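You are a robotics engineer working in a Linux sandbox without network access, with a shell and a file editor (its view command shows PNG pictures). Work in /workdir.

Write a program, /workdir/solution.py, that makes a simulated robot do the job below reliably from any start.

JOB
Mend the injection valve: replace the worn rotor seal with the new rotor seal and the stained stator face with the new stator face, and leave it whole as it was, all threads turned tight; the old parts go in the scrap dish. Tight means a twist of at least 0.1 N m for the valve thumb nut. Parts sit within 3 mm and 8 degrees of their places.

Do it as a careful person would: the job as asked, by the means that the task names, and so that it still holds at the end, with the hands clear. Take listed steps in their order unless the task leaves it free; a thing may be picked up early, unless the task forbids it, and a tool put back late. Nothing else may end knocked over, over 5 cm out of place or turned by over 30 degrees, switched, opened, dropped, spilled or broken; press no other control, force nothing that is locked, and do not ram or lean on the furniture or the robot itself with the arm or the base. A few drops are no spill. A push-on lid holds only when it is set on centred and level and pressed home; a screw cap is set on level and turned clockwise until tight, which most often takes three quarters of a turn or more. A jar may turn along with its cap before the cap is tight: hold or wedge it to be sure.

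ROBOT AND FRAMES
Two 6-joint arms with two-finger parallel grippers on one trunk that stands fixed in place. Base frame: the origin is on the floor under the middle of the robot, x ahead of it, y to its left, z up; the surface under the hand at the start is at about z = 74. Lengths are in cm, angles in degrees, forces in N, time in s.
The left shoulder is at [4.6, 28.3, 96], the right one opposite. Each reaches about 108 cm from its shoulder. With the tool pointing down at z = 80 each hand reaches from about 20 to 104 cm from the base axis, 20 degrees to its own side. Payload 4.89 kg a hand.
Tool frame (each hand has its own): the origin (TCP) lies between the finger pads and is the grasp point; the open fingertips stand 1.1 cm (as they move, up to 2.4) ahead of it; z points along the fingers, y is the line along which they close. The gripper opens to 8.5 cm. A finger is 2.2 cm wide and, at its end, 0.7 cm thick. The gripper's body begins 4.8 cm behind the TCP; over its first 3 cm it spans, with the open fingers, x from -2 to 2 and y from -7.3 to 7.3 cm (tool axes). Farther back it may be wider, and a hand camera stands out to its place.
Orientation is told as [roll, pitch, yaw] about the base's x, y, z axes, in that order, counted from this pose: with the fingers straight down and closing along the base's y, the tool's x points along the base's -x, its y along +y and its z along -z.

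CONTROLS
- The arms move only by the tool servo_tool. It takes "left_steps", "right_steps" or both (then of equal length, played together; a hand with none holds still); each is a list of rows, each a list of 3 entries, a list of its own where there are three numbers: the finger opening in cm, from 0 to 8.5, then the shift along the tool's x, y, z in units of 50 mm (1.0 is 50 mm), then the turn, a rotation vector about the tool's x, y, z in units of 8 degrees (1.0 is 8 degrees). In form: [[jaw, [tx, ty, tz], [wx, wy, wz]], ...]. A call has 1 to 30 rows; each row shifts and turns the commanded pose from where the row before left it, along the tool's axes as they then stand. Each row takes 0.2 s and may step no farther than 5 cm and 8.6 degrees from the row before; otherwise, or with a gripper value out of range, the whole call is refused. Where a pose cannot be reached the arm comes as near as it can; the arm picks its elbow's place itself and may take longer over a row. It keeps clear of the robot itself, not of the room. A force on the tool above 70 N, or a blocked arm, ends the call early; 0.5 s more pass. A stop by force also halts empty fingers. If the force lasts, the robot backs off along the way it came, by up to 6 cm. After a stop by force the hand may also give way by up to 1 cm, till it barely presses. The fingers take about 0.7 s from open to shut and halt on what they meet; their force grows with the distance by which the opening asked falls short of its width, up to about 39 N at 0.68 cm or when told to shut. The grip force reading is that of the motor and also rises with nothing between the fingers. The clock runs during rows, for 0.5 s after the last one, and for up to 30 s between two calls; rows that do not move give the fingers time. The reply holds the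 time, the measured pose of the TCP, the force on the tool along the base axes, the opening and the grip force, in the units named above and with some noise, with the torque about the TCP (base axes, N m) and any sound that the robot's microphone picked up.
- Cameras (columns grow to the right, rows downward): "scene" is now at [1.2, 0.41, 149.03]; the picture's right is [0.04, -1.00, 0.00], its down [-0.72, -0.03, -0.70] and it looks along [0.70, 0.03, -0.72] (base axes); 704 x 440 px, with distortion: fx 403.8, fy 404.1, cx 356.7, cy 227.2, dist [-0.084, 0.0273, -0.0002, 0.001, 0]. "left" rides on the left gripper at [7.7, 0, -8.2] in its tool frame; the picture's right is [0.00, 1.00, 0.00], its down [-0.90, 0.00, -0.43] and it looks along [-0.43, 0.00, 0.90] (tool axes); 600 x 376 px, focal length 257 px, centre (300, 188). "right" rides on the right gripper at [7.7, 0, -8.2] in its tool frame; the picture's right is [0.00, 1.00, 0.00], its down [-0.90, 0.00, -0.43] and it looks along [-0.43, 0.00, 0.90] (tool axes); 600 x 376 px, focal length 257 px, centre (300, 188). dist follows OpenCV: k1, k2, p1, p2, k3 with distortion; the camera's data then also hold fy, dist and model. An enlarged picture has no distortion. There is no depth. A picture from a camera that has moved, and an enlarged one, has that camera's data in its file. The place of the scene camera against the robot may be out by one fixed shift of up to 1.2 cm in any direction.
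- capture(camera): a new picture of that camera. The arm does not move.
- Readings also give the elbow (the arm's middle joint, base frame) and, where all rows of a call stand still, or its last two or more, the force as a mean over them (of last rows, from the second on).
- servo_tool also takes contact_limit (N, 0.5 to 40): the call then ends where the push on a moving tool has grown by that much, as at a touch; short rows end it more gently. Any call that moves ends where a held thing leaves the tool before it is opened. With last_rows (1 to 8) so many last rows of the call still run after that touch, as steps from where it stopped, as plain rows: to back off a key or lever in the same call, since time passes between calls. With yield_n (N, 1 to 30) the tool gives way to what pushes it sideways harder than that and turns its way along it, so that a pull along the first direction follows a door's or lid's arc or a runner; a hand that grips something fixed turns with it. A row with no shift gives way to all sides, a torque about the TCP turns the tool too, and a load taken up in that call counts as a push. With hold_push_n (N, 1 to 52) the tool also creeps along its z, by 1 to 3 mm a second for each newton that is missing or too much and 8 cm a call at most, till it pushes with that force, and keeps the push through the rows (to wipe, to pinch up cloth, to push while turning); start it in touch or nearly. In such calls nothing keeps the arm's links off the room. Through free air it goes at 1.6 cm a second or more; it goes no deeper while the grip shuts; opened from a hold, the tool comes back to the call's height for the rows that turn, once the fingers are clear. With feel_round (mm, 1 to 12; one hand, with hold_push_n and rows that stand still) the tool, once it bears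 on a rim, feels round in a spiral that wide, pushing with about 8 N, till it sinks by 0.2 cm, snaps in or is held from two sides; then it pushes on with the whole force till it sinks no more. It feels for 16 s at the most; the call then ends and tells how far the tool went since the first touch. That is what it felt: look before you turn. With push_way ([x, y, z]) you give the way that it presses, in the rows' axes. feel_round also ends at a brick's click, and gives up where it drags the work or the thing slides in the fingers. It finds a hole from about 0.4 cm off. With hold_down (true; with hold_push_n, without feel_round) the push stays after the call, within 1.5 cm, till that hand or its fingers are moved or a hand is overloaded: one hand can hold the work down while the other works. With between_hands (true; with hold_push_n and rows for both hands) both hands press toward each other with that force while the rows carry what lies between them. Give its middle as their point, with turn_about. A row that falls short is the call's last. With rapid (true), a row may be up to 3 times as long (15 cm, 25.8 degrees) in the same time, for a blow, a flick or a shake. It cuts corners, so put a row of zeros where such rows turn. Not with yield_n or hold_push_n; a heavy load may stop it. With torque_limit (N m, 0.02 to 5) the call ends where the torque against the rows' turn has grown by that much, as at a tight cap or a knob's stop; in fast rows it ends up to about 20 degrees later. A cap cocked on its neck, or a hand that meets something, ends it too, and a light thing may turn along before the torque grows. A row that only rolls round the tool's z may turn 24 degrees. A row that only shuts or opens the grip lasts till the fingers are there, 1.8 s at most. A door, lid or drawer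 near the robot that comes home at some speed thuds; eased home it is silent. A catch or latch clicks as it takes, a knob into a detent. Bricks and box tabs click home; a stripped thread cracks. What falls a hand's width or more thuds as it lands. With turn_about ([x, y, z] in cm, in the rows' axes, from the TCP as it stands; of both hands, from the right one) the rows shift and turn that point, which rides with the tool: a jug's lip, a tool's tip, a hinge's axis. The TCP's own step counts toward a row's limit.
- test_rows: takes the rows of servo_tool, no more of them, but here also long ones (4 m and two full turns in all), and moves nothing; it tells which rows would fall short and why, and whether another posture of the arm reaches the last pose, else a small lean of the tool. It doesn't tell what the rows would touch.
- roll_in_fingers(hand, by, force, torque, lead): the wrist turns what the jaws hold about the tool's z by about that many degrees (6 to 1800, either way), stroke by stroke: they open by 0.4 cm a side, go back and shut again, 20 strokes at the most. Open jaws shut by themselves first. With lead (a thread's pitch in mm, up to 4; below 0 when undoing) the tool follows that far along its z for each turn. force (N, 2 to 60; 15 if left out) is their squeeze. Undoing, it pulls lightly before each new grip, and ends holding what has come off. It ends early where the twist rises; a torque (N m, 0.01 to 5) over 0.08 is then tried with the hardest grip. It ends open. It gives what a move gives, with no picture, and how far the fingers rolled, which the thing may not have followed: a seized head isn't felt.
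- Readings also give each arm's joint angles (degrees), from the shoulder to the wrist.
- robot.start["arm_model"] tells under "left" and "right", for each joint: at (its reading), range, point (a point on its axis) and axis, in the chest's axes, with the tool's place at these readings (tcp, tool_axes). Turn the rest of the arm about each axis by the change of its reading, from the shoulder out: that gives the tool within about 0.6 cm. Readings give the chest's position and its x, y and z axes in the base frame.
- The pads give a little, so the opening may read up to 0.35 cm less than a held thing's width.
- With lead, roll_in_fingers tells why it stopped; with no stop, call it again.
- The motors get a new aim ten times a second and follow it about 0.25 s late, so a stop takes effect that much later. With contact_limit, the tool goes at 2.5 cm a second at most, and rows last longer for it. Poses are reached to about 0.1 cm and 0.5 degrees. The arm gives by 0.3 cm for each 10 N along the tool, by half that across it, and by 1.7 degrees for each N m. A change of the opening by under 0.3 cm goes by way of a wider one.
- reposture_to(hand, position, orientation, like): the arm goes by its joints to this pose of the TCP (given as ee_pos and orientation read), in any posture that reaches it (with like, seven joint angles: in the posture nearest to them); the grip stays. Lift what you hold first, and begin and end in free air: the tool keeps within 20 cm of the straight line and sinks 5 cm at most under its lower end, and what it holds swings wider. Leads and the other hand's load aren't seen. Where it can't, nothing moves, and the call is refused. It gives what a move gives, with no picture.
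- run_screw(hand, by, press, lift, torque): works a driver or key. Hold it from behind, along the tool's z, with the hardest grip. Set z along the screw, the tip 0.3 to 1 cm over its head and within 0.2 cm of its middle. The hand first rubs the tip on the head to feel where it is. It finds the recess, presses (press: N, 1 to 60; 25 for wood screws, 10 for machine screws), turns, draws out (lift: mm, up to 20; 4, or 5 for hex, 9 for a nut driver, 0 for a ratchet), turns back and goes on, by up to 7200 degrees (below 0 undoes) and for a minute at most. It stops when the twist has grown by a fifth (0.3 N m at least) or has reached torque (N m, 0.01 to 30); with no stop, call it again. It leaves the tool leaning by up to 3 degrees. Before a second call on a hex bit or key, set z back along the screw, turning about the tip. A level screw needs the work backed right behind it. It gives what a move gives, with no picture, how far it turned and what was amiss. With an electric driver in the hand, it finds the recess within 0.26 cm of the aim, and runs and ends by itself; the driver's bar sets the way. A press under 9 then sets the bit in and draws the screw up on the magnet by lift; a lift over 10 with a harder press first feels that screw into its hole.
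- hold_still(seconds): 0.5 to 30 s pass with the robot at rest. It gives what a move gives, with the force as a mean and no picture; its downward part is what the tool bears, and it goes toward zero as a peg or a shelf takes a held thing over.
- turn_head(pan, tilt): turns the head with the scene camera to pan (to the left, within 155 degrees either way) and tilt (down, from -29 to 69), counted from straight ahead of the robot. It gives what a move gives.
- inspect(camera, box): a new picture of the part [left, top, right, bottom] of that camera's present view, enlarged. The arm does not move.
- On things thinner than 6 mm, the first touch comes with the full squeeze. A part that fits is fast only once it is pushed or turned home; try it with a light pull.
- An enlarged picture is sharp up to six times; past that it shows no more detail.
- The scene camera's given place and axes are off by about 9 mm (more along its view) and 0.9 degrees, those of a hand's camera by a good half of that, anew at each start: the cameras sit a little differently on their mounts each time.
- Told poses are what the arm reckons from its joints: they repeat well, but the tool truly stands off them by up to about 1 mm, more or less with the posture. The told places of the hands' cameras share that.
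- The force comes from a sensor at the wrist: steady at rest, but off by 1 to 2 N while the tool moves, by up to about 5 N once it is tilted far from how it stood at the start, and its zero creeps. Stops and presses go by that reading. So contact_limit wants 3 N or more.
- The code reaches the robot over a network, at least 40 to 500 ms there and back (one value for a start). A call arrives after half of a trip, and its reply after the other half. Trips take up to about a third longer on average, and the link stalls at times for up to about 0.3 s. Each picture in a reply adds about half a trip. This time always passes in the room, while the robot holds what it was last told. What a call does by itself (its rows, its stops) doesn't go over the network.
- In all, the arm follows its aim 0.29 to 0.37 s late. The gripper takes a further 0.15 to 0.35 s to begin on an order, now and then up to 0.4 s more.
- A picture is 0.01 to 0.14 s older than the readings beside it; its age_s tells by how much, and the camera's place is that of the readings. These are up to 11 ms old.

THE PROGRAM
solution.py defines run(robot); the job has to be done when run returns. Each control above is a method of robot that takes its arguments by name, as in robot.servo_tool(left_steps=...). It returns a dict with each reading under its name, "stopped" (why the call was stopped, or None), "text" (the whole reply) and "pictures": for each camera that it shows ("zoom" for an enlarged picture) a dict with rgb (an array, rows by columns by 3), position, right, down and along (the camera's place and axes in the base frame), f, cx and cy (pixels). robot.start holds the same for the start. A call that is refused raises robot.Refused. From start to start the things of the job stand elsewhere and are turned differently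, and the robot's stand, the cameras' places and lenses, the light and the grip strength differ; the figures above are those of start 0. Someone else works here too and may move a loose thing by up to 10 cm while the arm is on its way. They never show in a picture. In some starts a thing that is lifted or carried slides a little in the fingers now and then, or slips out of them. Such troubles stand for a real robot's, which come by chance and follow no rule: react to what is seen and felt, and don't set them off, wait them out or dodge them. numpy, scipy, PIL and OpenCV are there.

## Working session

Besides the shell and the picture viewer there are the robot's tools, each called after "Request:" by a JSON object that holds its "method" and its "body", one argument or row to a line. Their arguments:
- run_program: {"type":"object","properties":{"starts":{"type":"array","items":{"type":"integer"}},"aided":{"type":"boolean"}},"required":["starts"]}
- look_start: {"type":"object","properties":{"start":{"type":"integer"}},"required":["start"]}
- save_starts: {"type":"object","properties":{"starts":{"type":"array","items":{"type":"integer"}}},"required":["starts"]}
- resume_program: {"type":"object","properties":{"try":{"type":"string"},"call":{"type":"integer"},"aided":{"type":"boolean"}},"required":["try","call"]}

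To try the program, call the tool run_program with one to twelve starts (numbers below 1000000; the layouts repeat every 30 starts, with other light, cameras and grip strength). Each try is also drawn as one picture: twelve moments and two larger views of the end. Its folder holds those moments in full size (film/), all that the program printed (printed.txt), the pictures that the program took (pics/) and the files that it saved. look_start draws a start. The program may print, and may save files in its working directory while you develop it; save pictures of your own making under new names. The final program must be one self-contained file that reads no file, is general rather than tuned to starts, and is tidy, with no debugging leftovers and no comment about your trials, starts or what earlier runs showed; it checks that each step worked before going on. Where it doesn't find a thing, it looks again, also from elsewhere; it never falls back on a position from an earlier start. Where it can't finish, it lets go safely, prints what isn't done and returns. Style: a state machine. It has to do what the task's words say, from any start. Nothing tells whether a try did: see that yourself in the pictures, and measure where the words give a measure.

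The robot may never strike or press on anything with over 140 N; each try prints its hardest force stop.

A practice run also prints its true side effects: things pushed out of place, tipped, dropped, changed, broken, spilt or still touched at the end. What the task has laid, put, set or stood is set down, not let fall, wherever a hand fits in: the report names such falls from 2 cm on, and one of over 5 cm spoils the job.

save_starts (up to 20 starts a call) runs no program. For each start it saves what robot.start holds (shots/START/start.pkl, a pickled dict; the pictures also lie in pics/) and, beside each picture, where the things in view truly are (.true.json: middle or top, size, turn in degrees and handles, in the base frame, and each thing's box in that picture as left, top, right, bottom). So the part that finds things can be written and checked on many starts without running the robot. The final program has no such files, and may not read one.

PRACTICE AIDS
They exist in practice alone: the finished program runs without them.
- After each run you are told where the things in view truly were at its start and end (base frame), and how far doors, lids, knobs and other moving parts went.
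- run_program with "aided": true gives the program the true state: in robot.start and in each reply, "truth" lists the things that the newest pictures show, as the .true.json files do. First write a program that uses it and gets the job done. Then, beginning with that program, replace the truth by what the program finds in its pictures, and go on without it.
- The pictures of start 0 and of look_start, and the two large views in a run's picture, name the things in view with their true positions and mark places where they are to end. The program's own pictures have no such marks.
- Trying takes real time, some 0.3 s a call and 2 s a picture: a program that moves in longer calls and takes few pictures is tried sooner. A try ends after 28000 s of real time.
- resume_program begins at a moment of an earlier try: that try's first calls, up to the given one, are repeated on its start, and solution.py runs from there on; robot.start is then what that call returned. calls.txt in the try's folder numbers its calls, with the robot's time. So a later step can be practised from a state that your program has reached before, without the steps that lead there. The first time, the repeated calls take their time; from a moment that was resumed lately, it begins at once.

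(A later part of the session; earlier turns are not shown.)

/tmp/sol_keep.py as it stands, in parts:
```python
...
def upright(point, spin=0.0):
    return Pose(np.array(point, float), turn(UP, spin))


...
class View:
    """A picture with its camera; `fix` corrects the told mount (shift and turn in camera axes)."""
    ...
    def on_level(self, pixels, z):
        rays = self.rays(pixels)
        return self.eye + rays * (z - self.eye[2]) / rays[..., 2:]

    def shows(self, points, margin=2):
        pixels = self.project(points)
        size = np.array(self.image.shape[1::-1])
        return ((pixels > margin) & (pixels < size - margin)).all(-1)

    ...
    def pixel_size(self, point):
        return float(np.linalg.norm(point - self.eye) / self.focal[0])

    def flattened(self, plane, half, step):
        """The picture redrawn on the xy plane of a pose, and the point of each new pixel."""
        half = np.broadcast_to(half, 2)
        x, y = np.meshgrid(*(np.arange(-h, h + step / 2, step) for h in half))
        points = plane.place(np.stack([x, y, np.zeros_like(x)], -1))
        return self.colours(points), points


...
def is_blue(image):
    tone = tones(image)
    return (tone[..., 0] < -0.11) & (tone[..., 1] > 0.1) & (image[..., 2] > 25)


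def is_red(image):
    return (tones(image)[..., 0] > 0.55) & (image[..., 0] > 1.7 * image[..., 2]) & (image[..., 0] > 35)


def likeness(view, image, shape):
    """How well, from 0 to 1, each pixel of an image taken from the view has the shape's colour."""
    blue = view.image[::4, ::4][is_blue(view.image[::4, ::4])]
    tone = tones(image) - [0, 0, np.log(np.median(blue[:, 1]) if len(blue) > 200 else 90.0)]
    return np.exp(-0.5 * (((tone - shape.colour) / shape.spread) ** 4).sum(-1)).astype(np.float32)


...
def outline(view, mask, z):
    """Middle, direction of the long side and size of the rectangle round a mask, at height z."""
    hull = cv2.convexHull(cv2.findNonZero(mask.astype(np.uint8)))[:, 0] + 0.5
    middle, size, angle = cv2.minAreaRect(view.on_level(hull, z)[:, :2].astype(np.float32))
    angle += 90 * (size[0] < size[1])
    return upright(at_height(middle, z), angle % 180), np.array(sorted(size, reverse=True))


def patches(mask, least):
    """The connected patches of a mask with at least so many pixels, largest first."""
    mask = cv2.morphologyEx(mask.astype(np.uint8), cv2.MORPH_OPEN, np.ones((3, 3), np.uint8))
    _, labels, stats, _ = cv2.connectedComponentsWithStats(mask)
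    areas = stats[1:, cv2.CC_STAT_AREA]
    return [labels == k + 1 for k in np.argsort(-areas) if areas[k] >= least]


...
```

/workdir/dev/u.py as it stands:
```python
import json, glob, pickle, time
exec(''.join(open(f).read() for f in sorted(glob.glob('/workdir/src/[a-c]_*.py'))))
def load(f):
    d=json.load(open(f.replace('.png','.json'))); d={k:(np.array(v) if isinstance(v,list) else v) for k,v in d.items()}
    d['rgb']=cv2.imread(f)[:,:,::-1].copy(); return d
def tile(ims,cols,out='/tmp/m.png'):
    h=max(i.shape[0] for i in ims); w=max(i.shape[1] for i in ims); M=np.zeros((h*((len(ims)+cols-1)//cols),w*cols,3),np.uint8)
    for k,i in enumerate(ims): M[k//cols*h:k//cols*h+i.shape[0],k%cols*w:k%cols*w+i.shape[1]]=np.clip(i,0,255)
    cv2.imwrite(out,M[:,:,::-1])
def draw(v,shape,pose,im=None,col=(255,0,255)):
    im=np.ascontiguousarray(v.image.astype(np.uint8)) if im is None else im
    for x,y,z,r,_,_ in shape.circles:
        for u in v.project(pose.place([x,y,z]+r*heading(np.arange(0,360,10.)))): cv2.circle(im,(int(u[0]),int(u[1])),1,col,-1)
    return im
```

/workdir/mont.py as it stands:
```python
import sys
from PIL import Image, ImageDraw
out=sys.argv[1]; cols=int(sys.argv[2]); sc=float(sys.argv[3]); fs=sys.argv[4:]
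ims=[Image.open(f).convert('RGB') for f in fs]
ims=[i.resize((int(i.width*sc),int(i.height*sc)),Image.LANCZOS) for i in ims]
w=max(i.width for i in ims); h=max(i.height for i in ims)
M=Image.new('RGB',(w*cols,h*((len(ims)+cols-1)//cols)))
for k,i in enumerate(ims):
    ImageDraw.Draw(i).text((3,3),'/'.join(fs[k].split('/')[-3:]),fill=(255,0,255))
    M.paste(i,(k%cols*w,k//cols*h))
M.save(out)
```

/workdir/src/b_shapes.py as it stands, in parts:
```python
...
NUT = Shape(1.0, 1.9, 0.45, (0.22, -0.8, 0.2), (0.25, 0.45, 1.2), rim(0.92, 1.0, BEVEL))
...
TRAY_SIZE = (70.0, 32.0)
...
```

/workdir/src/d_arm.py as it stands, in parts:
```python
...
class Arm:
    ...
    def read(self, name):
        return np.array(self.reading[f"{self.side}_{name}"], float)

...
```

Request:
{"method": "run_program", "body": {
  "starts": [1,2,3,4,5,6,7,8,9,10,11,12],
  "aided": true
}}

```text
start 1: the program ran to its end; ended at 503 s after 312 calls; force stops 0; side effects: iv face old is still touched; picture: runs/014_start1/film.png
truly, at the start (base frame, cm): new rotor seal middle [73.0, 19.1, 75.2], turned -35.0 degrees; new stator face middle [64.0, 28.5, 75.6], turned -43.0 degrees; valve stator middle [71.5, 5.0, 84.5], turned -90.0 degrees; valve thumb nut middle [71.5, 7.1, 86.4], turned -90.0 degrees; valve thumb nut middle [71.5, 2.9, 86.4], turned -90.0 degrees; stained stator face middle [71.5, 5.0, 82.6], turned -90.0 degrees; scrap dish top [76.0, -14.5, 75.0], turned -90.0 degrees; valve body middle [71.5, 5.0, 80.7], turned -90.0 degrees; scrap dish middle [76.0, -14.5, 75.8], turned -90.0 degrees; valve kit tray middle [68.5, 5.0, 74.5], turned -90.0 degrees
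truly, at the end (base frame, cm): new rotor seal middle [73.0, 19.1, 75.2], turned -35.0 degrees; new stator face middle [64.0, 28.5, 75.6], turned -43.0 degrees; valve stator middle [60.6, 15.5, 75.5], turned -91.0 degrees; valve thumb nut middle [61.6, 5.1, 75.5], turned 152.0 degrees; valve thumb nut middle [61.6, 0.1, 75.5], turned 140.0 degrees; worn rotor seal middle [71.5, 5.1, 82.2], turned -90.0 degrees; stained stator face middle [71.5, 5.1, 89.6], turned -90.0 degrees; scrap dish top [76.0, -14.5, 75.0], turned -90.0 degrees; scrap dish middle [76.0, -14.5, 75.8], turned -90.0 degrees; valve body middle [71.5, 5.0, 80.7], turned -90.0 degrees; valve kit tray middle [68.5, 5.0, 74.5], turned -90.0 degrees; injection valve leaflet middle [96.8, 7.0, 87.3], turned -89.0 degrees
setback: the stained stator face did not come to stand
setback: the stained stator face did not come to stand
setback: the stained stator face did not come to stand
setback: the stained stator face did not come to stand
setback: the stained stator face did not come to stand
setback: the stained stator face did not come to stand
setback: the stained stator face did not come to stand
setback: the stained stator face did not come to stand
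setback: the stained stator face did not come to stand
setback: the stained stator face did not come to stand
setback: the stained stator face did not come to stand
setback: the stained stator face did not come to stand
setback: the stained stator face did not come to stand
Not finished: the stained stator face did not come to stand

start 2: the program ran to its end; ended at 36 s after 55 calls; force stops 0; side effects: none; picture: runs/014_start2/film.png
truly, at the start (base frame, cm): new rotor seal middle [52.3, 28.0, 75.2], turned -103.0 degrees; new stator face middle [63.1, 17.9, 75.6], turned -102.0 degrees; valve stator middle [66.5, 5.0, 84.5], turned -90.0 degrees; valve thumb nut middle [66.5, 7.1, 86.4], turned -90.0 degrees; valve thumb nut middle [66.5, 2.9, 86.4], turned -90.0 degrees; stained stator face middle [66.5, 5.0, 82.6], turned -90.0 degrees; scrap dish top [71.0, -14.5, 75.0], turned -90.0 degrees; scrap dish middle [71.0, -14.5, 75.8], turned -90.0 degrees; valve body middle [66.5, 5.0, 80.7], turned -90.0 degrees
truly, at the end (base frame, cm): new rotor seal middle [52.3, 28.0, 75.2], turned -103.0 degrees; new stator face middle [63.1, 17.9, 75.6], turned -102.0 degrees; valve stator middle [66.5, 5.0, 84.5], turned -90.0 degrees; valve thumb nut middle [66.5, 7.1, 86.4], turned -90.0 degrees; valve thumb nut middle [66.5, 2.9, 86.4], turned -90.0 degrees; stained stator face middle [66.5, 5.0, 82.6], turned -90.0 degrees; scrap dish top [71.0, -14.5, 75.0], turned -90.0 degrees
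Not finished: the valve, its tray and the scrap dish were not all found

start 3: the program ran to its end; ended at 1033 s after 549 calls; force stops 0; side effects: none; picture: runs/014_start3/film.png
truly, at the start (base frame, cm): new rotor seal middle [50.2, -2.3, 75.2], turned -66.0 degrees; new stator face middle [59.9, 15.5, 75.6], turned 151.0 degrees; valve stator middle [66.5, -10.0, 84.5], turned -90.0 degrees; valve thumb nut middle [66.5, -7.9, 86.4], turned -90.0 degrees; valve thumb nut middle [66.5, -12.1, 86.4], turned -90.0 degrees; stained stator face middle [66.5, -10.0, 82.6], turned -90.0 degrees; scrap dish top [71.0, -29.5, 75.0], turned -90.0 degrees; scrap dish middle [71.0, -29.5, 75.8], turned -90.0 degrees; valve body middle [66.5, -10.0, 80.7], turned -90.0 degrees; valve kit tray middle [63.5, -10.0, 74.5], turned -90.0 degrees
truly, at the end (base frame, cm): new rotor seal middle [66.5, -9.9, 82.2], turned 32.0 degrees; new stator face middle [66.5, -9.9, 82.6], turned 90.0 degrees; valve stator middle [66.5, -9.9, 84.5], turned -91.0 degrees; valve thumb nut middle [66.5, -7.8, 86.4], turned -128.0 degrees; valve thumb nut middle [66.5, -12.0, 86.4], turned -90.0 degrees; worn rotor seal middle [71.0, -25.4, 75.6], turned -90.0 degrees; stained stator face middle [71.0, -30.8, 76.0], turned -128.0 degrees; scrap dish top [71.0, -29.4, 75.0], turned -90.0 degrees; scrap dish middle [71.0, -29.4, 75.8], turned -90.0 degrees
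The valve is mended.

start 4: the program ran to its end; ended at 473 s after 323 calls; force stops 0; side effects: none; picture: runs/014_start4/film.png
truly, at the start (base frame, cm): new rotor seal middle [73.4, 26.9, 75.2], turned 45.0 degrees; new stator face middle [72.1, 34.3, 75.6], turned -163.0 degrees; valve stator middle [81.5, 5.0, 84.5], turned -90.0 degrees; valve thumb nut middle [81.5, 7.1, 86.4], turned -90.0 degrees; valve thumb nut middle [81.5, 2.9, 86.4], turned -90.0 degrees; stained stator face middle [81.5, 5.0, 82.6], turned -90.0 degrees; scrap dish top [86.0, -14.5, 75.0], turned -90.0 degrees
truly, at the end (base frame, cm): new stator face middle [81.5, 4.9, 82.6], turned 90.0 degrees; valve stator middle [81.5, 5.0, 84.5], turned -90.0 degrees; valve thumb nut middle [70.3, 6.1, 75.5], turned -104.0 degrees; valve thumb nut middle [71.1, 10.1, 75.5], turned 136.0 degrees; worn rotor seal middle [86.1, -10.5, 75.6], turned -92.0 degrees; stained stator face middle [86.1, -15.9, 76.0], turned -128.0 degrees; scrap dish top [86.0, -14.5, 75.0], turned -90.0 degrees
setback: the first thumb nut slipped out

start 5: the program ran to its end; ended at 497 s after 306 calls; force stops 0; side effects: iv face old is still touched; picture: runs/014_start5/film.png
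truly, at the start (base frame, cm): new rotor seal middle [55.9, 13.3, 75.2], turned 80.0 degrees; new stator face middle [71.8, 23.5, 75.6], turned 138.0 degrees; valve stator middle [71.5, 10.0, 84.5], turned -90.0 degrees; valve thumb nut middle [71.5, 12.1, 86.4], turned -90.0 degrees; valve thumb nut middle [71.5, 7.9, 86.4], turned -90.0 degrees; stained stator face middle [71.5, 10.0, 82.6], turned -90.0 degrees; scrap dish top [76.0, -9.5, 75.0], turned -90.0 degrees; valve body middle [71.5, 10.0, 80.7], turned -90.0 degrees; valve kit tray middle [68.5, 10.0, 74.5], turned -90.0 degrees; scrap dish middle [76.0, -9.5, 75.8], turned -90.0 degrees; injection valve leaflet middle [96.4, 11.1, 87.3], turned -92.0 degrees
truly, at the end (base frame, cm): new rotor seal middle [55.9, 13.3, 75.2], turned 80.0 degrees; new stator face middle [71.8, 23.5, 75.6], turned 138.0 degrees; valve stator middle [60.5, 20.8, 75.5], turned -90.0 degrees; valve thumb nut middle [61.8, 9.8, 75.5], turned 146.0 degrees; valve thumb nut middle [61.9, 4.3, 75.5], turned 150.0 degrees; worn rotor seal middle [71.5, 10.0, 82.2], turned -90.0 degrees; stained stator face middle [71.5, 10.0, 89.6], turned -90.0 degrees; scrap dish top [76.0, -9.5, 75.0], turned -90.0 degrees; scrap dish middle [76.0, -9.5, 75.8], turned -90.0 degrees; valve body middle [71.5, 10.0, 80.7], turned -90.0 degrees; valve kit tray middle [68.5, 10.0, 74.5], turned -90.0 degrees; injection valve leaflet middle [96.4, 11.1, 87.3], turned -92.0 degrees
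setback: the stained stator face did not come to stand
setback: the stained stator face did not come to stand
setback: the stained stator face did not come to stand
setback: the stained stator face did not come to stand
setback: the stained stator face did not come to stand
setback: the stained stator face did not come to stand
setback: the stained stator face did not come to stand
setback: the stained stator face did not come to stand
setback: the stained stator face did not come to stand
setback: the stained stator face did not come to stand
setback: the stained stator face did not come to stand
setback: the stained stator face did not come to stand
setback: the stained stator face did not come to stand
Not finished: the stained stator face did not come to stand

start 6: the program ran to its end; ended at 496 s after 311 calls; force stops 0; side effects: iv face old is still touched; picture: runs/014_start6/film.png
truly, at the start (base frame, cm): new rotor seal middle [70.4, 25.5, 75.2], turned 71.0 degrees; new stator face middle [63.2, 31.6, 75.6], turned -138.0 degrees; valve stator middle [71.5, 5.0, 84.5], turned -90.0 degrees; valve thumb nut middle [71.5, 7.1, 86.4], turned -90.0 degrees; valve thumb nut middle [71.5, 2.9, 86.4], turned -90.0 degrees; stained stator face middle [71.5, 5.0, 82.6], turned -90.0 degrees; scrap dish top [76.0, -14.5, 75.0], turned -90.0 degrees; scrap dish middle [76.0, -14.5, 75.8], turned -90.0 degrees; valve body middle [71.5, 5.0, 80.7], turned -90.0 degrees; valve kit tray middle [68.5, 5.0, 74.5], turned -90.0 degrees
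truly, at the end (base frame, cm): new rotor seal middle [70.4, 25.5, 75.2], turned 71.0 degrees; new stator face middle [63.2, 31.6, 75.6], turned -138.0 degrees; valve stator middle [60.2, 14.2, 75.5], turned -90.0 degrees; valve thumb nut middle [61.7, 5.3, 75.5], turned 154.0 degrees; valve thumb nut middle [61.7, 0.3, 75.5], turned 111.0 degrees; worn rotor seal middle [71.5, 5.0, 82.2], turned -90.0 degrees; stained stator face middle [71.5, 5.0, 89.6], turned -90.0 degrees; scrap dish top [76.0, -14.5, 75.0], turned -90.0 degrees; scrap dish middle [76.0, -14.5, 75.8], turned -90.0 degrees; valve body middle [71.5, 5.0, 80.7], turned -90.0 degrees; valve kit tray middle [68.5, 5.0, 74.5], turned -90.0 degrees; injection valve leaflet middle [96.0, 5.0, 87.3], turned -90.0 degrees
setback: the stained stator face did not come to stand
setback: the stained stator face did not come to stand
setback: the stained stator face did not come to stand
setback: the stained stator face did not come to stand
setback: the stained stator face did not come to stand
setback: the stained stator face did not come to stand
setback: the stained stator face did not come to stand
setback: the stained stator face did not come to stand
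setback: the stained stator face did not come to stand
setback: the stained stator face did not come to stand
setback: the stained stator face did not come to stand
setback: the stained stator face did not come to stand
setback: the stained stator face did not come to stand
Not finished: the stained stator face did not come to stand

start 7: the program ran to its end; ended at 557 s after 400 calls; force stops 0; side effects: none; picture: runs/014_start7/film.png
truly, at the start (base frame, cm): new rotor seal middle [61.2, -10.9, 75.2], turned -173.0 degrees; new stator face middle [72.0, 5.4, 75.6], turned -12.0 degrees; valve stator middle [71.5, -10.0, 84.5], turned -90.0 degrees; valve thumb nut middle [71.5, -7.9, 86.4], turned -90.0 degrees; valve thumb nut middle [71.5, -12.1, 86.4], turned -90.0 degrees; stained stator face middle [71.5, -10.0, 82.6], turned -90.0 degrees; scrap dish top [76.0, -29.5, 75.0], turned -90.0 degrees; scrap dish middle [76.0, -29.5, 75.8], turned -90.0 degrees; valve body middle [71.5, -10.0, 80.7], turned -90.0 degrees; valve kit tray middle [68.5, -10.0, 74.5], turned -90.0 degrees
truly, at the end (base frame, cm): new stator face middle [71.5, -10.0, 82.6], turned -90.0 degrees; valve stator middle [71.6, -10.0, 84.5], turned -90.0 degrees; valve thumb nut middle [64.2, -8.6, 75.6], turned -102.0 degrees; valve thumb nut middle [61.0, -4.3, 75.5], turned 166.0 degrees; worn rotor seal middle [76.1, -25.5, 75.6], turned -104.0 degrees; stained stator face middle [76.0, -30.9, 76.0], turned -52.0 degrees; scrap dish top [76.0, -29.5, 75.0], turned -90.0 degrees
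setback: the first thumb nut slipped out

start 8: the program ran to its end; ended at 1125 s after 621 calls; force stops 0; side effects: none; picture: runs/014_start8/film.png
truly, at the start (base frame, cm): new rotor seal middle [75.8, -5.5, 75.2], turned 4.0 degrees; new stator face middle [57.9, 19.7, 75.6], turned 57.0 degrees; valve stator middle [66.5, -5.0, 84.5], turned -90.0 degrees; valve thumb nut middle [66.5, -2.9, 86.4], turned -90.0 degrees; valve thumb nut middle [66.5, -7.1, 86.4], turned -90.0 degrees; stained stator face middle [66.5, -5.0, 82.6], turned -90.0 degrees; scrap dish top [71.0, -24.5, 75.0], turned -90.0 degrees; scrap dish middle [71.0, -24.5, 75.8], turned -90.0 degrees; valve body middle [66.5, -5.0, 80.7], turned -90.0 degrees; valve kit tray middle [63.5, -5.0, 74.5], turned -90.0 degrees
truly, at the end (base frame, cm): new rotor seal middle [66.6, -5.0, 82.2], turned 149.0 degrees; new stator face middle [66.6, -5.0, 82.6], turned 90.0 degrees; valve stator middle [66.6, -5.0, 84.5], turned -90.0 degrees; valve thumb nut middle [66.6, -2.9, 86.4], turned -142.0 degrees; valve thumb nut middle [66.6, -7.1, 86.4], turned -122.0 degrees; worn rotor seal middle [71.2, -20.5, 75.6], turned -91.0 degrees; stained stator face middle [71.2, -25.9, 76.0], turned -128.0 degrees; scrap dish top [71.1, -24.5, 75.0], turned -90.0 degrees
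The valve is mended.

start 9: the program ran to its end; ended at 879 s after 571 calls; force stops 0; side effects: none; picture: runs/014_start9/film.png
truly, at the start (base frame, cm): new rotor seal middle [51.1, 16.1, 75.2], turned -152.0 degrees; new stator face middle [61.1, 12.0, 75.6], turned 66.0 degrees; valve stator middle [66.5, -10.0, 84.5], turned -90.0 degrees; valve thumb nut middle [66.5, -7.9, 86.4], turned -90.0 degrees; valve thumb nut middle [66.5, -12.1, 86.4], turned -90.0 degrees; stained stator face middle [66.5, -10.0, 82.6], turned -90.0 degrees; scrap dish top [71.0, -29.5, 75.0], turned -90.0 degrees; scrap dish middle [71.0, -29.5, 75.8], turned -90.0 degrees; valve body middle [66.5, -10.0, 80.7], turned -90.0 degrees; valve kit tray middle [63.5, -10.0, 74.5], turned -90.0 degrees; injection valve leaflet middle [91.5, -12.2, 87.3], turned -91.0 degrees
truly, at the end (base frame, cm): new rotor seal middle [66.5, -9.9, 82.2], turned -90.0 degrees; new stator face middle [66.5, -9.9, 82.6], turned 90.0 degrees; valve stator middle [66.5, -9.9, 84.5], turned -91.0 degrees; valve thumb nut middle [66.5, -7.8, 86.4], turned -128.0 degrees; valve thumb nut middle [66.5, -12.0, 86.4], turned -91.0 degrees; worn rotor seal middle [71.1, -25.4, 75.6], turned -91.0 degrees; stained stator face middle [71.0, -30.7, 76.0], turned -127.0 degrees; scrap dish top [71.0, -29.4, 75.0], turned -90.0 degrees; scrap dish middle [71.0, -29.4, 75.8], turned -90.0 degrees
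The valve is mended.

start 10: the program ran to its end; ended at 830 s after 528 calls; force stops 0; side effects: none; picture: runs/014_start10/film.png
truly, at the start (base frame, cm): new rotor seal middle [64.4, 17.4, 75.2], turned -11.0 degrees; new stator face middle [79.9, 25.5, 75.6], turned 103.0 degrees; valve stator middle [81.5, 5.0, 84.5], turned -90.0 degrees; valve thumb nut middle [81.5, 7.1, 86.4], turned -90.0 degrees; valve thumb nut middle [81.5, 2.9, 86.4], turned -90.0 degrees; stained stator face middle [81.5, 5.0, 82.6], turned -90.0 degrees; scrap dish top [86.0, -14.5, 75.0], turned -90.0 degrees; valve body middle [81.5, 5.0, 80.7], turned -90.0 degrees; valve kit tray middle [78.5, 5.0, 74.5], turned -90.0 degrees; scrap dish middle [86.0, -14.5, 75.8], turned -90.0 degrees
truly, at the end (base frame, cm): new stator face middle [81.5, 5.0, 82.6], turned 89.0 degrees; valve stator middle [81.5, 5.0, 84.5], turned -91.0 degrees; valve thumb nut middle [81.5, 7.2, 86.4], turned -67.0 degrees; valve thumb nut middle [81.5, 3.0, 86.4], turned -131.0 degrees; worn rotor seal middle [85.8, -10.5, 75.6], turned -93.0 degrees; stained stator face middle [85.9, -15.9, 76.0], turned -53.0 degrees; scrap dish top [86.0, -14.5, 75.0], turned -90.0 degrees
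setback: the stator did not come to stand
The valve is mended.

start 11: the program ran to its end; ended at 884 s after 535 calls; force stops 0; side effects: none; picture: runs/014_start11/film.png
truly, at the start (base frame, cm): new rotor seal middle [66.7, 13.1, 75.2], turned 5.0 degrees; new stator face middle [53.8, -0.5, 75.6], turned 121.0 degrees; valve stator middle [66.5, 0.0, 84.5], turned -90.0 degrees; valve thumb nut middle [66.5, 2.1, 86.4], turned -90.0 degrees; valve thumb nut middle [66.5, -2.1, 86.4], turned -90.0 degrees; stained stator face middle [66.5, 0.0, 82.6], turned -90.0 degrees; scrap dish top [71.0, -19.5, 75.0], turned -90.0 degrees; scrap dish middle [71.0, -19.5, 75.8], turned -90.0 degrees
truly, at the end (base frame, cm): new rotor seal middle [66.4, 0.1, 82.2], turned 151.0 degrees; new stator face middle [66.4, 0.0, 82.6], turned 90.0 degrees; valve stator middle [66.4, 0.0, 84.5], turned -90.0 degrees; valve thumb nut middle [66.4, 2.2, 86.4], turned -96.0 degrees; valve thumb nut middle [66.4, -2.0, 86.4], turned -101.0 degrees; worn rotor seal middle [70.8, -15.4, 75.6], turned -87.0 degrees; stained stator face middle [70.8, -20.9, 76.0], turned -127.0 degrees; scrap dish top [70.9, -19.5, 75.0], turned -90.0 degrees
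The valve is mended.

start 12: the program ran to its end; ended at 269 s after 268 calls; force stops 0; side effects: none; picture: runs/014_start12/film.png
truly, at the start (base frame, cm): new rotor seal middle [75.3, -2.2, 75.2], turned -115.0 degrees; new stator face middle [53.2, 2.4, 75.6], turned -104.0 degrees; valve stator middle [66.5, -5.0, 84.5], turned -90.0 degrees; valve thumb nut middle [66.5, -2.9, 86.4], turned -90.0 degrees; valve thumb nut middle [66.5, -7.1, 86.4], turned -90.0 degrees; stained stator face middle [66.5, -5.0, 82.6], turned -90.0 degrees; scrap dish top [71.0, -24.5, 75.0], turned -90.0 degrees; scrap dish middle [71.0, -24.5, 75.8], turned -90.0 degrees; valve body middle [66.5, -5.0, 80.7], turned -90.0 degrees; valve kit tray middle [63.5, -5.0, 74.5], turned -90.0 degrees
truly, at the end (base frame, cm): new rotor seal middle [75.3, -2.2, 75.2], turned -115.0 degrees; new stator face middle [53.2, 2.4, 75.6], turned -104.0 degrees; valve stator middle [66.5, -5.0, 84.5], turned -90.0 degrees; valve thumb nut middle [66.5, -2.9, 86.4], turned -90.0 degrees; valve thumb nut middle [66.5, -7.1, 86.4], turned -90.0 degrees; stained stator face middle [66.5, -5.0, 82.6], turned -90.0 degrees; scrap dish top [71.0, -24.5, 75.0], turned -90.0 degrees; injection valve leaflet middle [91.0, -5.0, 87.3], turned -90.0 degrees; valve body middle [66.5, -5.0, 80.7], turned -90.0 degrees; scrap dish middle [71.0, -24.5, 75.8], turned -90.0 degrees; valve kit tray middle [63.5, -5.0, 74.5], turned -90.0 degrees
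setback: the left camera did not see the stator well
setback: the left camera did not see the stator well
setback: the left camera did not see the stator well
setback: the left camera did not see the stator well
setback: the left camera did not see the stator well
setback: the left camera did not see the stator well
setback: the left camera did not see the stator well
setback: the left camera did not see the stator well
setback: the left camera did not see the stator well
setback: the left camera did not see the stator well
setback: the left camera did not see the stator well
setback: the left camera did not see the stator well
setback: the left camera did not see the stator well
Not finished: the left camera did not see the stator well
```

```bash
cd /workdir && n=$(grep -n 'SETBACK' runs/014_start1/log.txt | head -1 | cut -d: -f1); sed -n "$((n-9)),$((n+9))p" runs/014_start1/log.txt | cut -c1-260; echo; n=$(grep -n 'SETBACK' runs/014_start10/log.txt | head -1 | cut -d: -f1); sed -n "$((n-9)),$((n+12))p" runs/014_start10/log.txt | cut -c1-220; echo; grep bench runs/014_start2/log.txt | cut -c1-420 | head -3; grep 'calib ' runs/014_start12/log.txt | head -12
```

```text
STATE deliver stained stator face right
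STATE discard stained stator face right
  space 0.8949770457865632
    .r t345 n1  [75.24, -14.05, 92.92] [0.1, -0.1, 34.0] e [-0.01  0.03 -0.03] F [0.3, -0.6, 0.4] Mz 0.03 w 8.46
    .r t346 n1  [75.91, -15.82, 90.9] [0.1, -0.1, 37.4] e [-0.03 -0.02 -0.07] F [-0.4, -0.3, 0.4] Mz 0.02 w 8.46
    .r t348 n4  [75.91, -15.78, 80.25] [0.1, 0.0, 37.4] e [-0.03  0.02 -0.05] F [0.4, -0.3, 0.4] Mz 0.02 w 8.46
    .r t349 n5 c5 [75.92, -15.77, 77.78] [0.1, 0.0, 37.4] e [-0.02  0.03 -0.02] F [0.1, -0.4, 0.5] Mz 0.02 w 8.46
    .r t352 n12 c3 [75.93, -15.79, 76.32] [0.1, 0.0, 37.4] e [-0.01  0.01 -0.08] F [-0.5, -0.3, 0.3] Mz 0.04 w 8.46
    .r t354 n2  [75.94, -15.79, 80.23] [0.1, 0.0, 37.4] e [-0.    0.01 -0.07] F [0.6, -0.3, -0.3] Mz 0.01 w 8.46
SETBACK the stained stator face did not come to stand
STATE calibrate_hands stained stator face right
STATE next_step stained stator face right
STATE deliver stained stator face right
STATE discard stained stator face right
  space 0.8949770457865632
    .r t357 n4  [75.97, -15.8, 90.94] [0.1, -0.1, 37.4] e [ 0.02 -0.01 -0.03] F [0.7, -0.9, 0.1] Mz 0.01 w 8.46
    .r t358 n1  [75.97, -15.8, 90.94] [0.1, 0.0, 37.4] e [ 0.03  0.   -0.03] F [0.4, -1.0, -0.3] Mz 0.01 w 8.46
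    .r t360 n4  [75.87, -15.8, 80.25] [0.3, 0.4, 37.4] e [-0.07  0.   -0.05] F [-0.1, 0.3, 0.4] Mz 0.04 w 8.46
    .r t361 n5 c5 [75.88, -15.82, 77.85] [0.3, 0.3, 37.4] e [-0.06 -0.02  0.05] F [-0.1, -1.6, 0.8] Mz 0.01 w 8.46

    .l t318 n1  [81.5, 5.05, 85.93] [-0.1, -0.1, 0.2] e [ 0.04 -0.02  0.07] F [0.5, -0.8, -0.1] Mz 0.04 w 5.79
    .l t321 n11 c20 [81.52, 5.06, 90.93] [-0.1, -0.1, 0.2] e [ 0.06 -0.01 -0.02] F [0.2, -0.3, -4.7] Mz 0.0 w 5.79
STATE deliver stator left
STATE lay_aside stator left
      TRUE valve stator [81.5, 5.0, 89.6] -90.0 0
    .l t323 n5  [81.48, 19.55, 90.88] [-0.2, -0.1, 0.2] e [ 0.01  0.11 -0.07] F [0.2, -0.8, -3.8] Mz 0.02 w 5.79
    .l t325 n4  [81.39, 19.46, 79.94] [-0.1, -0.1, 0.2] e [-0.08  0.02  0.01] F [0.4, -0.3, -3.9] Mz 0.03 w 5.79
    .l t327 n6 c5 [81.42, 19.44, 78.53] [0.0, -0.1, 0.2] e [-0.05 -0.    1.1 ] F [0.4, -0.5, -1.6] Mz 0.03 w 5.79 stopped in row 6 (left hand): the force on the tool changed by as much as was asked; the commanded pose no
    .l t328 n1  [81.45, 19.48, 79.85] [0.0, 0.0, -0.3] e [-0.02  0.04 -0.08] F [0.2, -0.3, -4.3] Mz 0.01 w 5.79
SETBACK the stator did not come to stand
STATE calibrate_hands stator left
STATE next_step stator left
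STATE deliver stator left
STATE lay_aside stator left
      TRUE valve stator [81.4, 19.5, 78.5] -90.0 0
    .l t332 n4  [81.47, 19.48, 90.94] [0.0, 0.0, -0.3] e [ 0.04  0.03 -0.01] F [0.5, -0.7, -4.3] Mz 0.01 w 5.79
    .l t333 n3  [74.5, 18.51, 90.95] [-0.3, 0.2, -7.5] e [ 0.04 -0.01  0.  ] F [0.5, -0.6, -4.0] Mz 0.02 w 5.79
    .l t335 n4  [74.46, 18.53, 79.94] [-0.3, 0.1, -7.4] e [-0.    0.01  0.01] F [0.8, -0.4, -3.9] Mz 0.0 w 5.79
    .l t337 n6 c5 [74.49, 18.55, 77.48] [-0.3, 0.1, -7.4] e [0.03 0.03 0.05] F [0.5, -0.4, -3.9] Mz 0.04 w 5.79
    .l t339 n12 c3 [74.53, 18.54, 76.93] [-0.2, 0.1, -7.4] e [0.07 0.02 0.9 ] F [0.5, -0.4, -2.4] Mz 0.01 w 5.79 stopped in row 8 (left hand): the force on the tool changed by as much as was asked; the commanded pose now
    .l t341 n1  [74.54, 18.54, 76.94] [-0.2, 0.1, -7.4] e [0.01 0.   0.01] F [0.5, -0.1, -0.4] Mz 0.02 w 6.84
    .l t342 n3  [74.49, 18.52, 82.94] [-0.2, -0.1, -7.4] e [-0.04 -0.02  0.01] F [0.7, -0.8, -0.7] Mz 0.02 w 6.84

  bench [64.61607361  5.39999008 74.6       ] 90.87055426836014 [(array([66.61670693,  5.52602226, 86.5       ]), 60.69175421267301, (0.7109004739336493, 0.17445391889602418)), (array([79.01191944, -6.11420823, 86.5       ]), 84.17076844323458, (0.46445497630331756, 0.1091021116448458)), (array([78.63134751, -6.24091219, 85.5       ]), 87.39009454880876, (0.4881516587677725, 0.08510548097115976))] []
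  bench [64.49475861  5.38720131 74.6       ] 90.78903394937517 [(array([67.56602586,  5.63554696, 85.5       ]), 60.74540162254013, (0.7061611374407583, 0.16694903689086754)), (array([78.51356543, -6.31526198, 85.5       ]), 87.97675327694861, (0.4976303317535545, 0.08738935561407178)), (array([77.27556624, -6.24339463, 86.5       ]), 88.32141209970747, (0.4834123222748815, 0.08026562039814296))] []
  bench [64.95254517  5.31163597 74.6       ] 90.78030568361282 [(array([79.16438317, -5.94094733, 86.5       ]), 83.78435306975032, (0.47393364928909953, 0.11463466018596023)), (array([66.87103626,  5.51959294, 86.5       ]), -89.26166219416947, (0.8625592417061612, 0.1874989485614514)), (array([66.8735857 ,  5.52098072, 86.5       ]), -89.30177289390149, (0.8530805687203792, 0.18474376580071825))] []
  calib [ 83.77 -17.41  82.14] 74.9 7.8 0.62 0.22
  calib [ 79.43 -15.17  87.91] 19.1 2.7 0.31 0.07
  calib [ 82.22 -17.07  83.72] 80.7 5.7 0.55 0.18
  calib [ 82.85 -16.38  84.28] -10.5 14.0 0.34 0.21
  calib [ 83.44 -17.52  83.56] 166.0 18.4 0.39 0.22
  calib [ 83.81 -18.74  82.6 ] 165.7 7.4 0.47 0.14
  calib [ 83.2  -17.12  83.01] 75.1 3.7 0.56 0.17
  calib [ 79.85 -15.77  86.79] 125.4 11.2 0.29 0.08
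  calib [ 82.24 -17.08  83.68] 80.7 6.0 0.56 0.18
  calib [ 82.57 -15.43  86.46] 3.8 3.8 0.36 0.18
  calib [ 83.44 -17.55  83.62] 166.0 19.0 0.38 0.22
  calib [ 83.86 -18.74  82.59] 166.0 7.6 0.47 0.14
```

```bash
cd /workdir && for s in 4 7; do n=$(grep -n 'SETBACK' runs/014_start$s/log.txt | head -1 | cut -d: -f1); sed -n "$((n-14)),$((n+6))p" runs/014_start$s/log.txt | cut -c1-330; echo; done; for s in 3 4 7 8 9 10 11; do grep -c 'grip slide' runs/014_start$s/log.txt; done | tr '\n' ' '
```

```text
    .l t455 n1  [71.22, 4.46, 91.02] [0.1, 0.5, -22.2] e [ 0.06 -0.07  0.05] F [-0.7, 0.9, -0.5] Mz 0.02 w 3.56
    .l t456 n4  [71.16, 4.49, 80.87] [-0.1, -0.1, -22.2] e [-0.   -0.04 -0.  ] F [-0.8, 1.0, -0.1] Mz 0.01 w 3.56
    .l t457 n1  [71.15, 4.53, 79.69] [-0.1, -0.1, -22.2] e [-0.01 -0.    0.02] F [-0.4, 0.7, 0.2] Mz 0.01 w 3.56
  look [71.2   4.51 76.47] off [ 0.03 -0.02  0.  ] spin 30.6 tilt 0.0 share 0.82 marks 0.00 like 0.99
    .l t460 n8 c5 [71.18, 4.51, 77.46] [-0.1, -0.1, -22.2] e [-0.02 -0.   -0.01] F [-0.5, 1.3, 0.2] Mz 0.02 w 3.56
    .l t461 n1  [71.19, 4.51, 77.47] [-0.1, -0.1, -22.7] e [-0.01 -0.   -0.  ] F [-0.4, 0.4, -0.3] Mz 0.02 w 1.95
      TRUE valve thumb nut [71.2, 4.5, 75.6] 150.0 1
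  grip loose [ 0.07 -0.03 -0.07] spin -0.0 tilt 0.7 share 0.97 marks 0.00 [71.12  4.47 76.53]
  grip level [ 0.06 -0.03 -0.05] spin -0.0 tilt 0.0 share 0.97 marks 0.00 [71.13  4.46 76.51]
  grip slide [ 0.01 -0.03  0.  ] spin 1.2 tilt 0.0 share 0.95 marks 0.00 [71.18  4.44 76.45]
STATE deliver first thumb nut left
STATE fit first thumb nut left
    .l t463 n5  [71.16, 4.53, 90.91] [-0.1, 0.0, -22.7] e [-0.04  0.02 -0.06] F [-0.3, 0.3, -0.8] Mz 0.01 w 1.95
    .l t465 n6  [71.14, 4.52, 90.96] [0.0, -0.1, 102.3] e [-0.05  0.    0.01] F [-0.5, 0.6, -0.2] Mz 0.01 w 0.0 heard: thud stopped in row 6 (left hand): the held thing left the tool; the commanded pose is now the measured one
SETBACK the first thumb nut slipped out
      TRUE valve thumb nut [70.3, 6.1, 75.5] -104.0 180
    .l t469 n3  [71.11, 4.52, 96.95] [-0.1, 0.0, 102.3] e [-0.03  0.   -0.01] F [-0.9, 0.5, -0.8] Mz 0.0 w 8.49
    .l t473 n17  [42.06, 44.97, 103.05] [-0.1, -0.2, 0.1] e [ 0.06 -0.03  0.05] F [-0.3, 0.6, -1.2] Mz -0.02 w 8.49

    .r t538 n1  [61.4, -15.75, 90.97] [0.1, 0.1, 14.8] e [ 0.01 -0.    0.  ] F [-0.1, 0.7, -0.5] Mz -0.01 w 3.64
    .r t540 n4  [61.39, -15.74, 80.96] [0.1, 0.1, 14.8] e [-0.    0.01  0.09] F [0.1, 0.5, -0.1] Mz 0.01 w 3.64
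    .r t541 n1  [61.38, -15.74, 79.71] [0.1, 0.1, 14.8] e [-0.01  0.01  0.04] F [0.2, 0.4, -0.1] Mz 0.01 w 3.64
  look [ 61.41 -15.71  76.47] off [0.01 0.03 0.  ] spin 28.1 tilt 0.0 share 1.00 marks 0.00 like 0.99
    .r t543 n8 c5 [61.38, -15.73, 77.5] [0.1, 0.1, 14.8] e [-0.03 -0.02  0.03] F [0.1, 0.5, 0.0] Mz 0.01 w 3.64
    .r t545 n1  [61.36, -15.72, 77.5] [-0.3, 0.2, 15.3] e [-0.05 -0.01  0.03] F [0.2, 0.7, -0.1] Mz -0.01 w 2.0
      TRUE valve thumb nut [61.3, -15.6, 75.6] 149.0 0
  grip loose [ 0.21  0.12 -0.13] spin 0.0 tilt 4.8 share 0.82 marks 0.00 [ 61.22 -15.67  76.59]
  grip level [ 0.07  0.11 -0.05] spin 0.5 tilt 0.5 share 1.00 marks 0.00 [ 61.35 -15.65  76.51]
  grip slide [ 0.04  0.12 -0.  ] spin 0.9 tilt 0.5 share 1.00 marks 0.00 [ 61.39 -15.64  76.46]
STATE deliver first thumb nut right
STATE fit first thumb nut right
    .r t547 n5  [61.34, -15.72, 90.96] [-0.3, 0.2, 15.3] e [-0.07 -0.01 -0.01] F [0.0, 0.5, -1.0] Mz -0.01 w 2.0
    .r t549 n5  [61.35, -15.69, 90.95] [0.1, 0.0, 125.7] e [-0.04  0.03 -0.02] F [0.4, 0.8, -0.4] Mz -0.02 w 0.0 heard: thud stopped in row 5 (right hand): the held thing left the tool; the commanded pose is now the measured one
SETBACK the first thumb nut slipped out
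      TRUE valve thumb nut [64.2, -8.6, 75.6] -102.0 86
    .r t552 n3  [61.32, -15.7, 96.96] [-0.1, 0.1, 125.7] e [-0.02 -0.01  0.01] F [0.1, 0.0, -0.9] Mz -0.02 w 8.51
    .r t556 n16  [41.99, -44.99, 103.14] [0.0, -0.2, -0.1] e [-0.01  0.01  0.14] F [0.2, 0.7, -0.4] Mz -0.01 w 8.51

10 7 7 10 10 10 10 
```

```bash
cd /workdir && grep bench runs/014_start12/log.txt | cut -c1-620 | head -2; ls runs/014_start2/pics | grep png | head -14 | tr '\n' ' '; ls runs/014_start12/pics | grep png | head -14 | tr '\n' ' '; python3 mont.py /tmp/m.png 4 0.5 runs/014_start2/pics/00[4-9]_*.png runs/014_start2/pics/01[01]_*.png runs/014_start12/pics/00[4-9]_*.png runs/014_start12/pics/01[01]_*.png
```

```text
  bench [66.27134705 -6.77496719 74.6       ] 88.81580352783203 [(array([67.39087867, -6.61093285, 85.5       ]), -24.019377739231963, (0.3886255924170616, 0.18036591691314857)), (array([ 78.75990626, -18.31243017,  86.5       ]), 75.83467299436586, (0.41706161137440756, 0.0689992210852406)), (array([ 78.77095295, -18.17662345,  86.5       ]), 81.89920783034228, (0.44549763033175355, 0.09019405438155723))] [array([ 73.10566711, -24.68321991,  76.7       ])]
  bench [66.38265991 -6.75258636 74.6       ] 88.91155242919922 [(array([66.35341903, -6.43142576, 86.5       ]), -21.226421711349648, (0.3744075829383886, 0.18329117159364083)), (array([ 81.18257796, -18.8257011 ,  84.5       ]), 76.18406474897063, (0.4218009478672986, 0.09157884940899239)), (array([ 79.99239471, -18.55127197,  85.5       ]), 76.02156993211692, (0.43601895734597157, 0.07337413452289723))] [array([ 73.10643005, -24.60746956,  76.7       ])]
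000_left.png 000_right.png 000_scene.png 004_scene.png 005_zoom.png 006_zoom.png 007_zoom.png 008_zoom.png 009_zoom.png 010_zoom.png 011_zoom.png 013_scene.png 014_zoom.png 015_zoom.png 000_left.png 000_right.png 000_scene.png 004_scene.png 005_zoom.png 006_zoom.png 007_zoom.png 008_zoom.png 009_zoom.png 010_zoom.png 011_zoom.png 013_scene.png 014_zoom.png 015_zoom.png 
```

View /tmp/m.png

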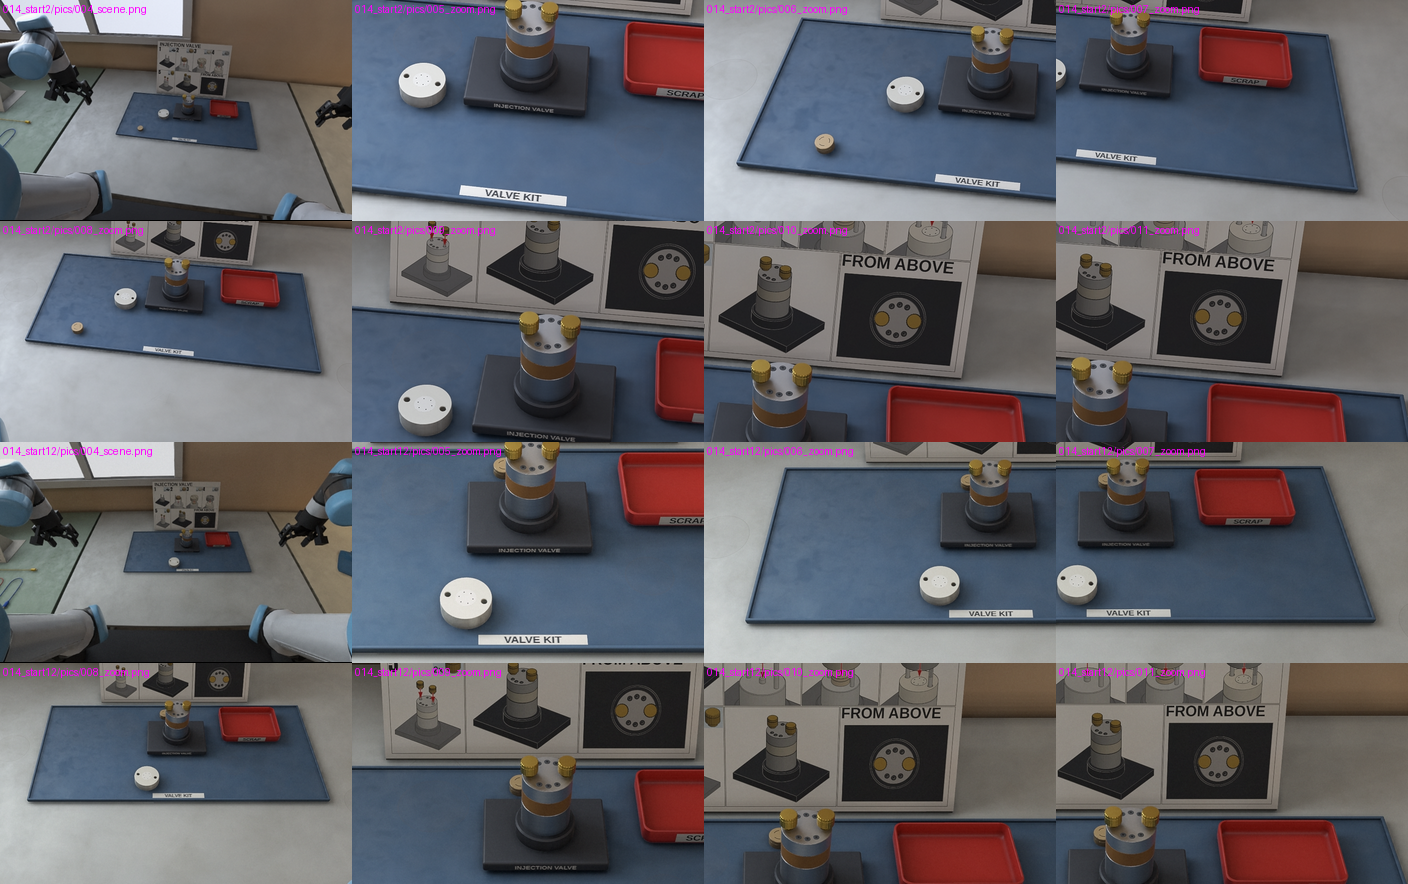

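```bash
cd /workdir && cat > /tmp/s.py <<'E'
exec(open('/workdir/dev/u.py').read())
import sys
TRUE={0:(76.5,0),1:(71.5,5),2:(66.5,5),3:(66.5,-10),4:(81.5,5),5:(71.5,10),6:(71.5,5),7:(71.5,-10),8:(66.5,-5),9:(66.5,-10),10:(81.5,5),11:(66.5,0),12:(66.5,-5)}
for s in range(1,13):
    fs=sorted(glob.glob(f'runs/014_start{s}/pics/*.png'))
    sc=[f for f in fs if 'scene' in f][1]; i=fs.index(sc)
    whole=View(load(sc)); z=[View(load(f)) for f in fs[i+1:i+5]]
    tr=[outline(whole,p,74.6) for p in patches(is_blue(whole.image),3000)]
    tray=[p for p,sz in tr if np.abs(sz-TRAY_SIZE).max()<7][0]
    out=[np.round(sz,1) for p,sz in tr][:1]
    for v in z[2:]:
        for p in patches(is_red(v.image),800)[:1]:
            pose,sz=outline(v,p,76.7); out.append((np.round(pose.p[:2]-TRUE[s]-(4.5,-19.5),1),np.round(sz,1)))
    v=z[3]
    like=likeness(v,v.image,NUT)
    for p in patches(like>0.4,25)[:5]:
        ys,xs=np.nonzero(p); q=v.on_level(np.array([xs.mean()+.5,ys.mean()+.5]),86.7)
        out.append((np.round(q[:2]-TRUE[s],1),round(p.sum()*v.pixel_size(q)**2,1)))
    print(s,*out)
E
python3 /tmp/s.py | sed 's/array//g; s/np.float64//g'
```

```text
1 [68.7 31. ] (([-1.9,  0.2]), ([14.9, 12.5])) (([-1.9,  0.2]), ([14.9, 12.6])) (([ 19.5, -40.9]), (37.9)) (([ 18.4, -29.6]), (9.4)) (([-7.5, -0.5]), (5.1)) (([-1.2,  1.8]), (4.1)) (([-1.1, -2.2]), (3.7))
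2 [70.7 32.8] (([1. , 0.4]), ([15.4, 13. ])) (([0.9, 0.4]), ([15.4, 13.1])) (([-5.3,  0.2]), (4.9)) (([1.1, 2.7]), (4.1)) (([ 1.2, -1.5]), (4.0)) (([11.3, -9.4]), (2.3)) (([ 11.4, -12.9]), (2.3))
3 [70.8 33. ] (([ 0.5, -0.2]), ([15.6, 13.1])) (([ 0.5, -0.2]), ([15.6, 13.1])) (([-5.2,  0.8]), (5.2)) (([1.3, 2. ]), (4.4)) (([ 1.2, -2.2]), (4.2)) (([ 11.4, -12.4]), (2.3)) (([11.5, -8.9]), (2.3))
4 [71.5 33.4] (([ 2.3, -0. ]), ([15.7, 13.7])) (([ 2.3, -0. ]), ([15.6, 13.8])) (([-4.7,  0.1]), (6.4)) (([2.7, 2.7]), (4.3)) (([ 2.8, -1.6]), (3.9)) (([11.9, -9.7]), (2.4)) (([ 12. , -13.3]), (2.4))
5 [69.6 32.4] (([ 1.2, -0.3]), ([15.3, 13. ])) (([ 1.3, -0.3]), ([15.2, 13.2])) (([-5.5, -1.1]), (5.4)) (([ 1.2, -2.2]), (3.8)) (([1.2, 2. ]), (3.8)) (([11.1, -9.5]), (2.3)) (([ 11.1, -13. ]), (2.3))
6 [69.3 31.6] (([-3.5,  1.1]), ([14.9, 12.5])) (([-3.5,  1.1]), ([14.8, 12.5])) (([-9.2,  0.2]), (5.0)) (([-2.8,  2.7]), (3.8)) (([-2.9, -1.4]), (3.5)) (([  6.4, -12.6]), (2.1)) (([ 6.4, -9.2]), (2.1))
7 [105.2  39.3] (([ 1.8, -0. ]), ([15.7, 13.3])) (([ 1.9, -0.1]), ([15.7, 13.4])) (([-4.2,  0.9]), (5.7)) (([2.7, 2.3]), (4.0)) (([ 2.7, -2. ]), (3.9)) (([ 12.3, -14.1]), (2.3)) (([ 12.3, -10.6]), (2.3))
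8 [68.5 31.7] (([-0.6,  1.6]), ([15. , 12.5])) (([-0.6,  1.5]), ([15. , 12.5])) (([-6.6,  1.3]), (4.7)) (([-0.6,  3. ]), (3.7)) (([-0.4, -1. ]), (3.5)) (([  9.8, -10.7]), (2.2)) (([ 9.8, -7.3]), (2.1))
9 [93.2 23.2] (([-0.8, -0.5]), ([15.3, 12.6])) (([-0.8, -0.6]), ([15.3, 12.7])) (([20.7, 32.3]), (90.1)) (([-6.6, -0. ]), (5.4)) (([-0.6,  1.2]), (4.4)) (([-0.3, -2.9]), (3.9)) (([  9.4, -11.3]), (2.3))
10 [70.1 32.4] (([-2.7,  2.1]), ([15. , 12.9])) (([-2.8,  2.1]), ([15. , 12.9])) (([-8.7,  1.2]), (5.8)) (([-1.6,  3.7]), (3.5)) (([-1.7, -0.4]), (3.4)) (([  6.9, -14.2]), (2.2)) (([  7. , -10.8]), (2.1))
11 [70.  32.3] (([-0.3, -0.6]), ([15.3, 12.8])) (([-0.3, -0.6]), ([15.3, 12.8])) (([-6.1, -0.6]), (4.5)) (([0.3, 1.5]), (4.1)) (([ 0.3, -2.7]), (3.8)) (([ 10.5, -10.9]), (2.1)) (([10.5, -7.4]), (2.0))
12 [71.3 33. ] (([ 2.1, -2.2]), ([15.8, 13.2])) (([ 2.1, -2.2]), ([15.8, 13.3])) (([-3.7, -1.2]), (5.4)) (([3. , 0.3]), (4.6)) (([ 2.9, -4. ]), (4.3)) (([ 12.8, -15. ]), (2.5)) (([ 12.9, -11.4]), (2.4))
```

```bash
cd /workdir && ls runs/014_start10/pics | grep png | sed -n 28,42p | tr '\n' ' '; awk '$2>318 && $2<324' runs/014_start10/calls.txt; grep "fix\|bench" runs/014_start10/log.txt | cut -c1-130
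```

```text
032_zoom.png 034_zoom.png 036_zoom.png 040_zoom.png 043_zoom.png 047_zoom.png 057_zoom.png 063_zoom.png 068_zoom.png 071_zoom.png 073_zoom.png 076_zoom.png 080_zoom.png 084_zoom.png 094_zoom.png 205 320.7 s servo_tool
206 320.9 s capture
207 321.1 s inspect
208 321.3 s inspect
209 323.1 s servo_tool
  bench [77.0172348   7.17850113 74.6       ] 89.35073852539062 [(array([81.05023758,  6.72786351, 84.5       ]), -89.829286103132
  bench [77.42532349  7.32854271 74.6       ] 89.15263366699219 [(array([81.49098675,  6.81218555, 84.5       ]), -89.690765982754
  bench [75.59036255  6.62459373 74.6       ] 89.29927062988281 [(array([79.52089292,  6.24925289, 84.5       ]), -89.850995835747
  fix [-0.44 -0.28 -0.85] [-0.1  -0.31  0.09] [81.38  4.94 85.44] 90.06222497553425 0.00893821504747605
  fix [-0.12 -0.31  0.3 ] [-0.37  0.29 -0.35] [81.46  5.07 85.45] 90.23866109178671 0.008038884217815984
```

```bash
cd /workdir && cat > /tmp/s.py <<'E'
exec(open('/workdir/dev/u.py').read())
tray=upright([77.4,5.2,74.55],89.3)
ims=[]
for n in ('206_left','207_zoom','208_zoom'):
    v=View(load(f'runs/014_start10/pics/{n}.png'))
    im,pts=v.flattened(tray,(35,16),0.15)
    ims+=[im*v.shows(pts)[...,None],(is_blue(im)&v.shows(pts))[...,None]*np.array([255.,255,255])]
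tile([i[:,::-1] for i in ims],2)
E
python3 /tmp/s.py
```

```text
Traceback (most recent call last):
  File "/tmp/s.py", line 5, in <module>
    v=View(load(f'runs/014_start10/pics/{n}.png'))
           ~~~~^^^^^^^^^^^^^^^^^^^^^^^^^^^^^^^^^^
  File "<string>", line 4, in load
FileNotFoundError: [Errno 2] No such file or directory: 'runs/014_start10/pics/206_left.json'
```

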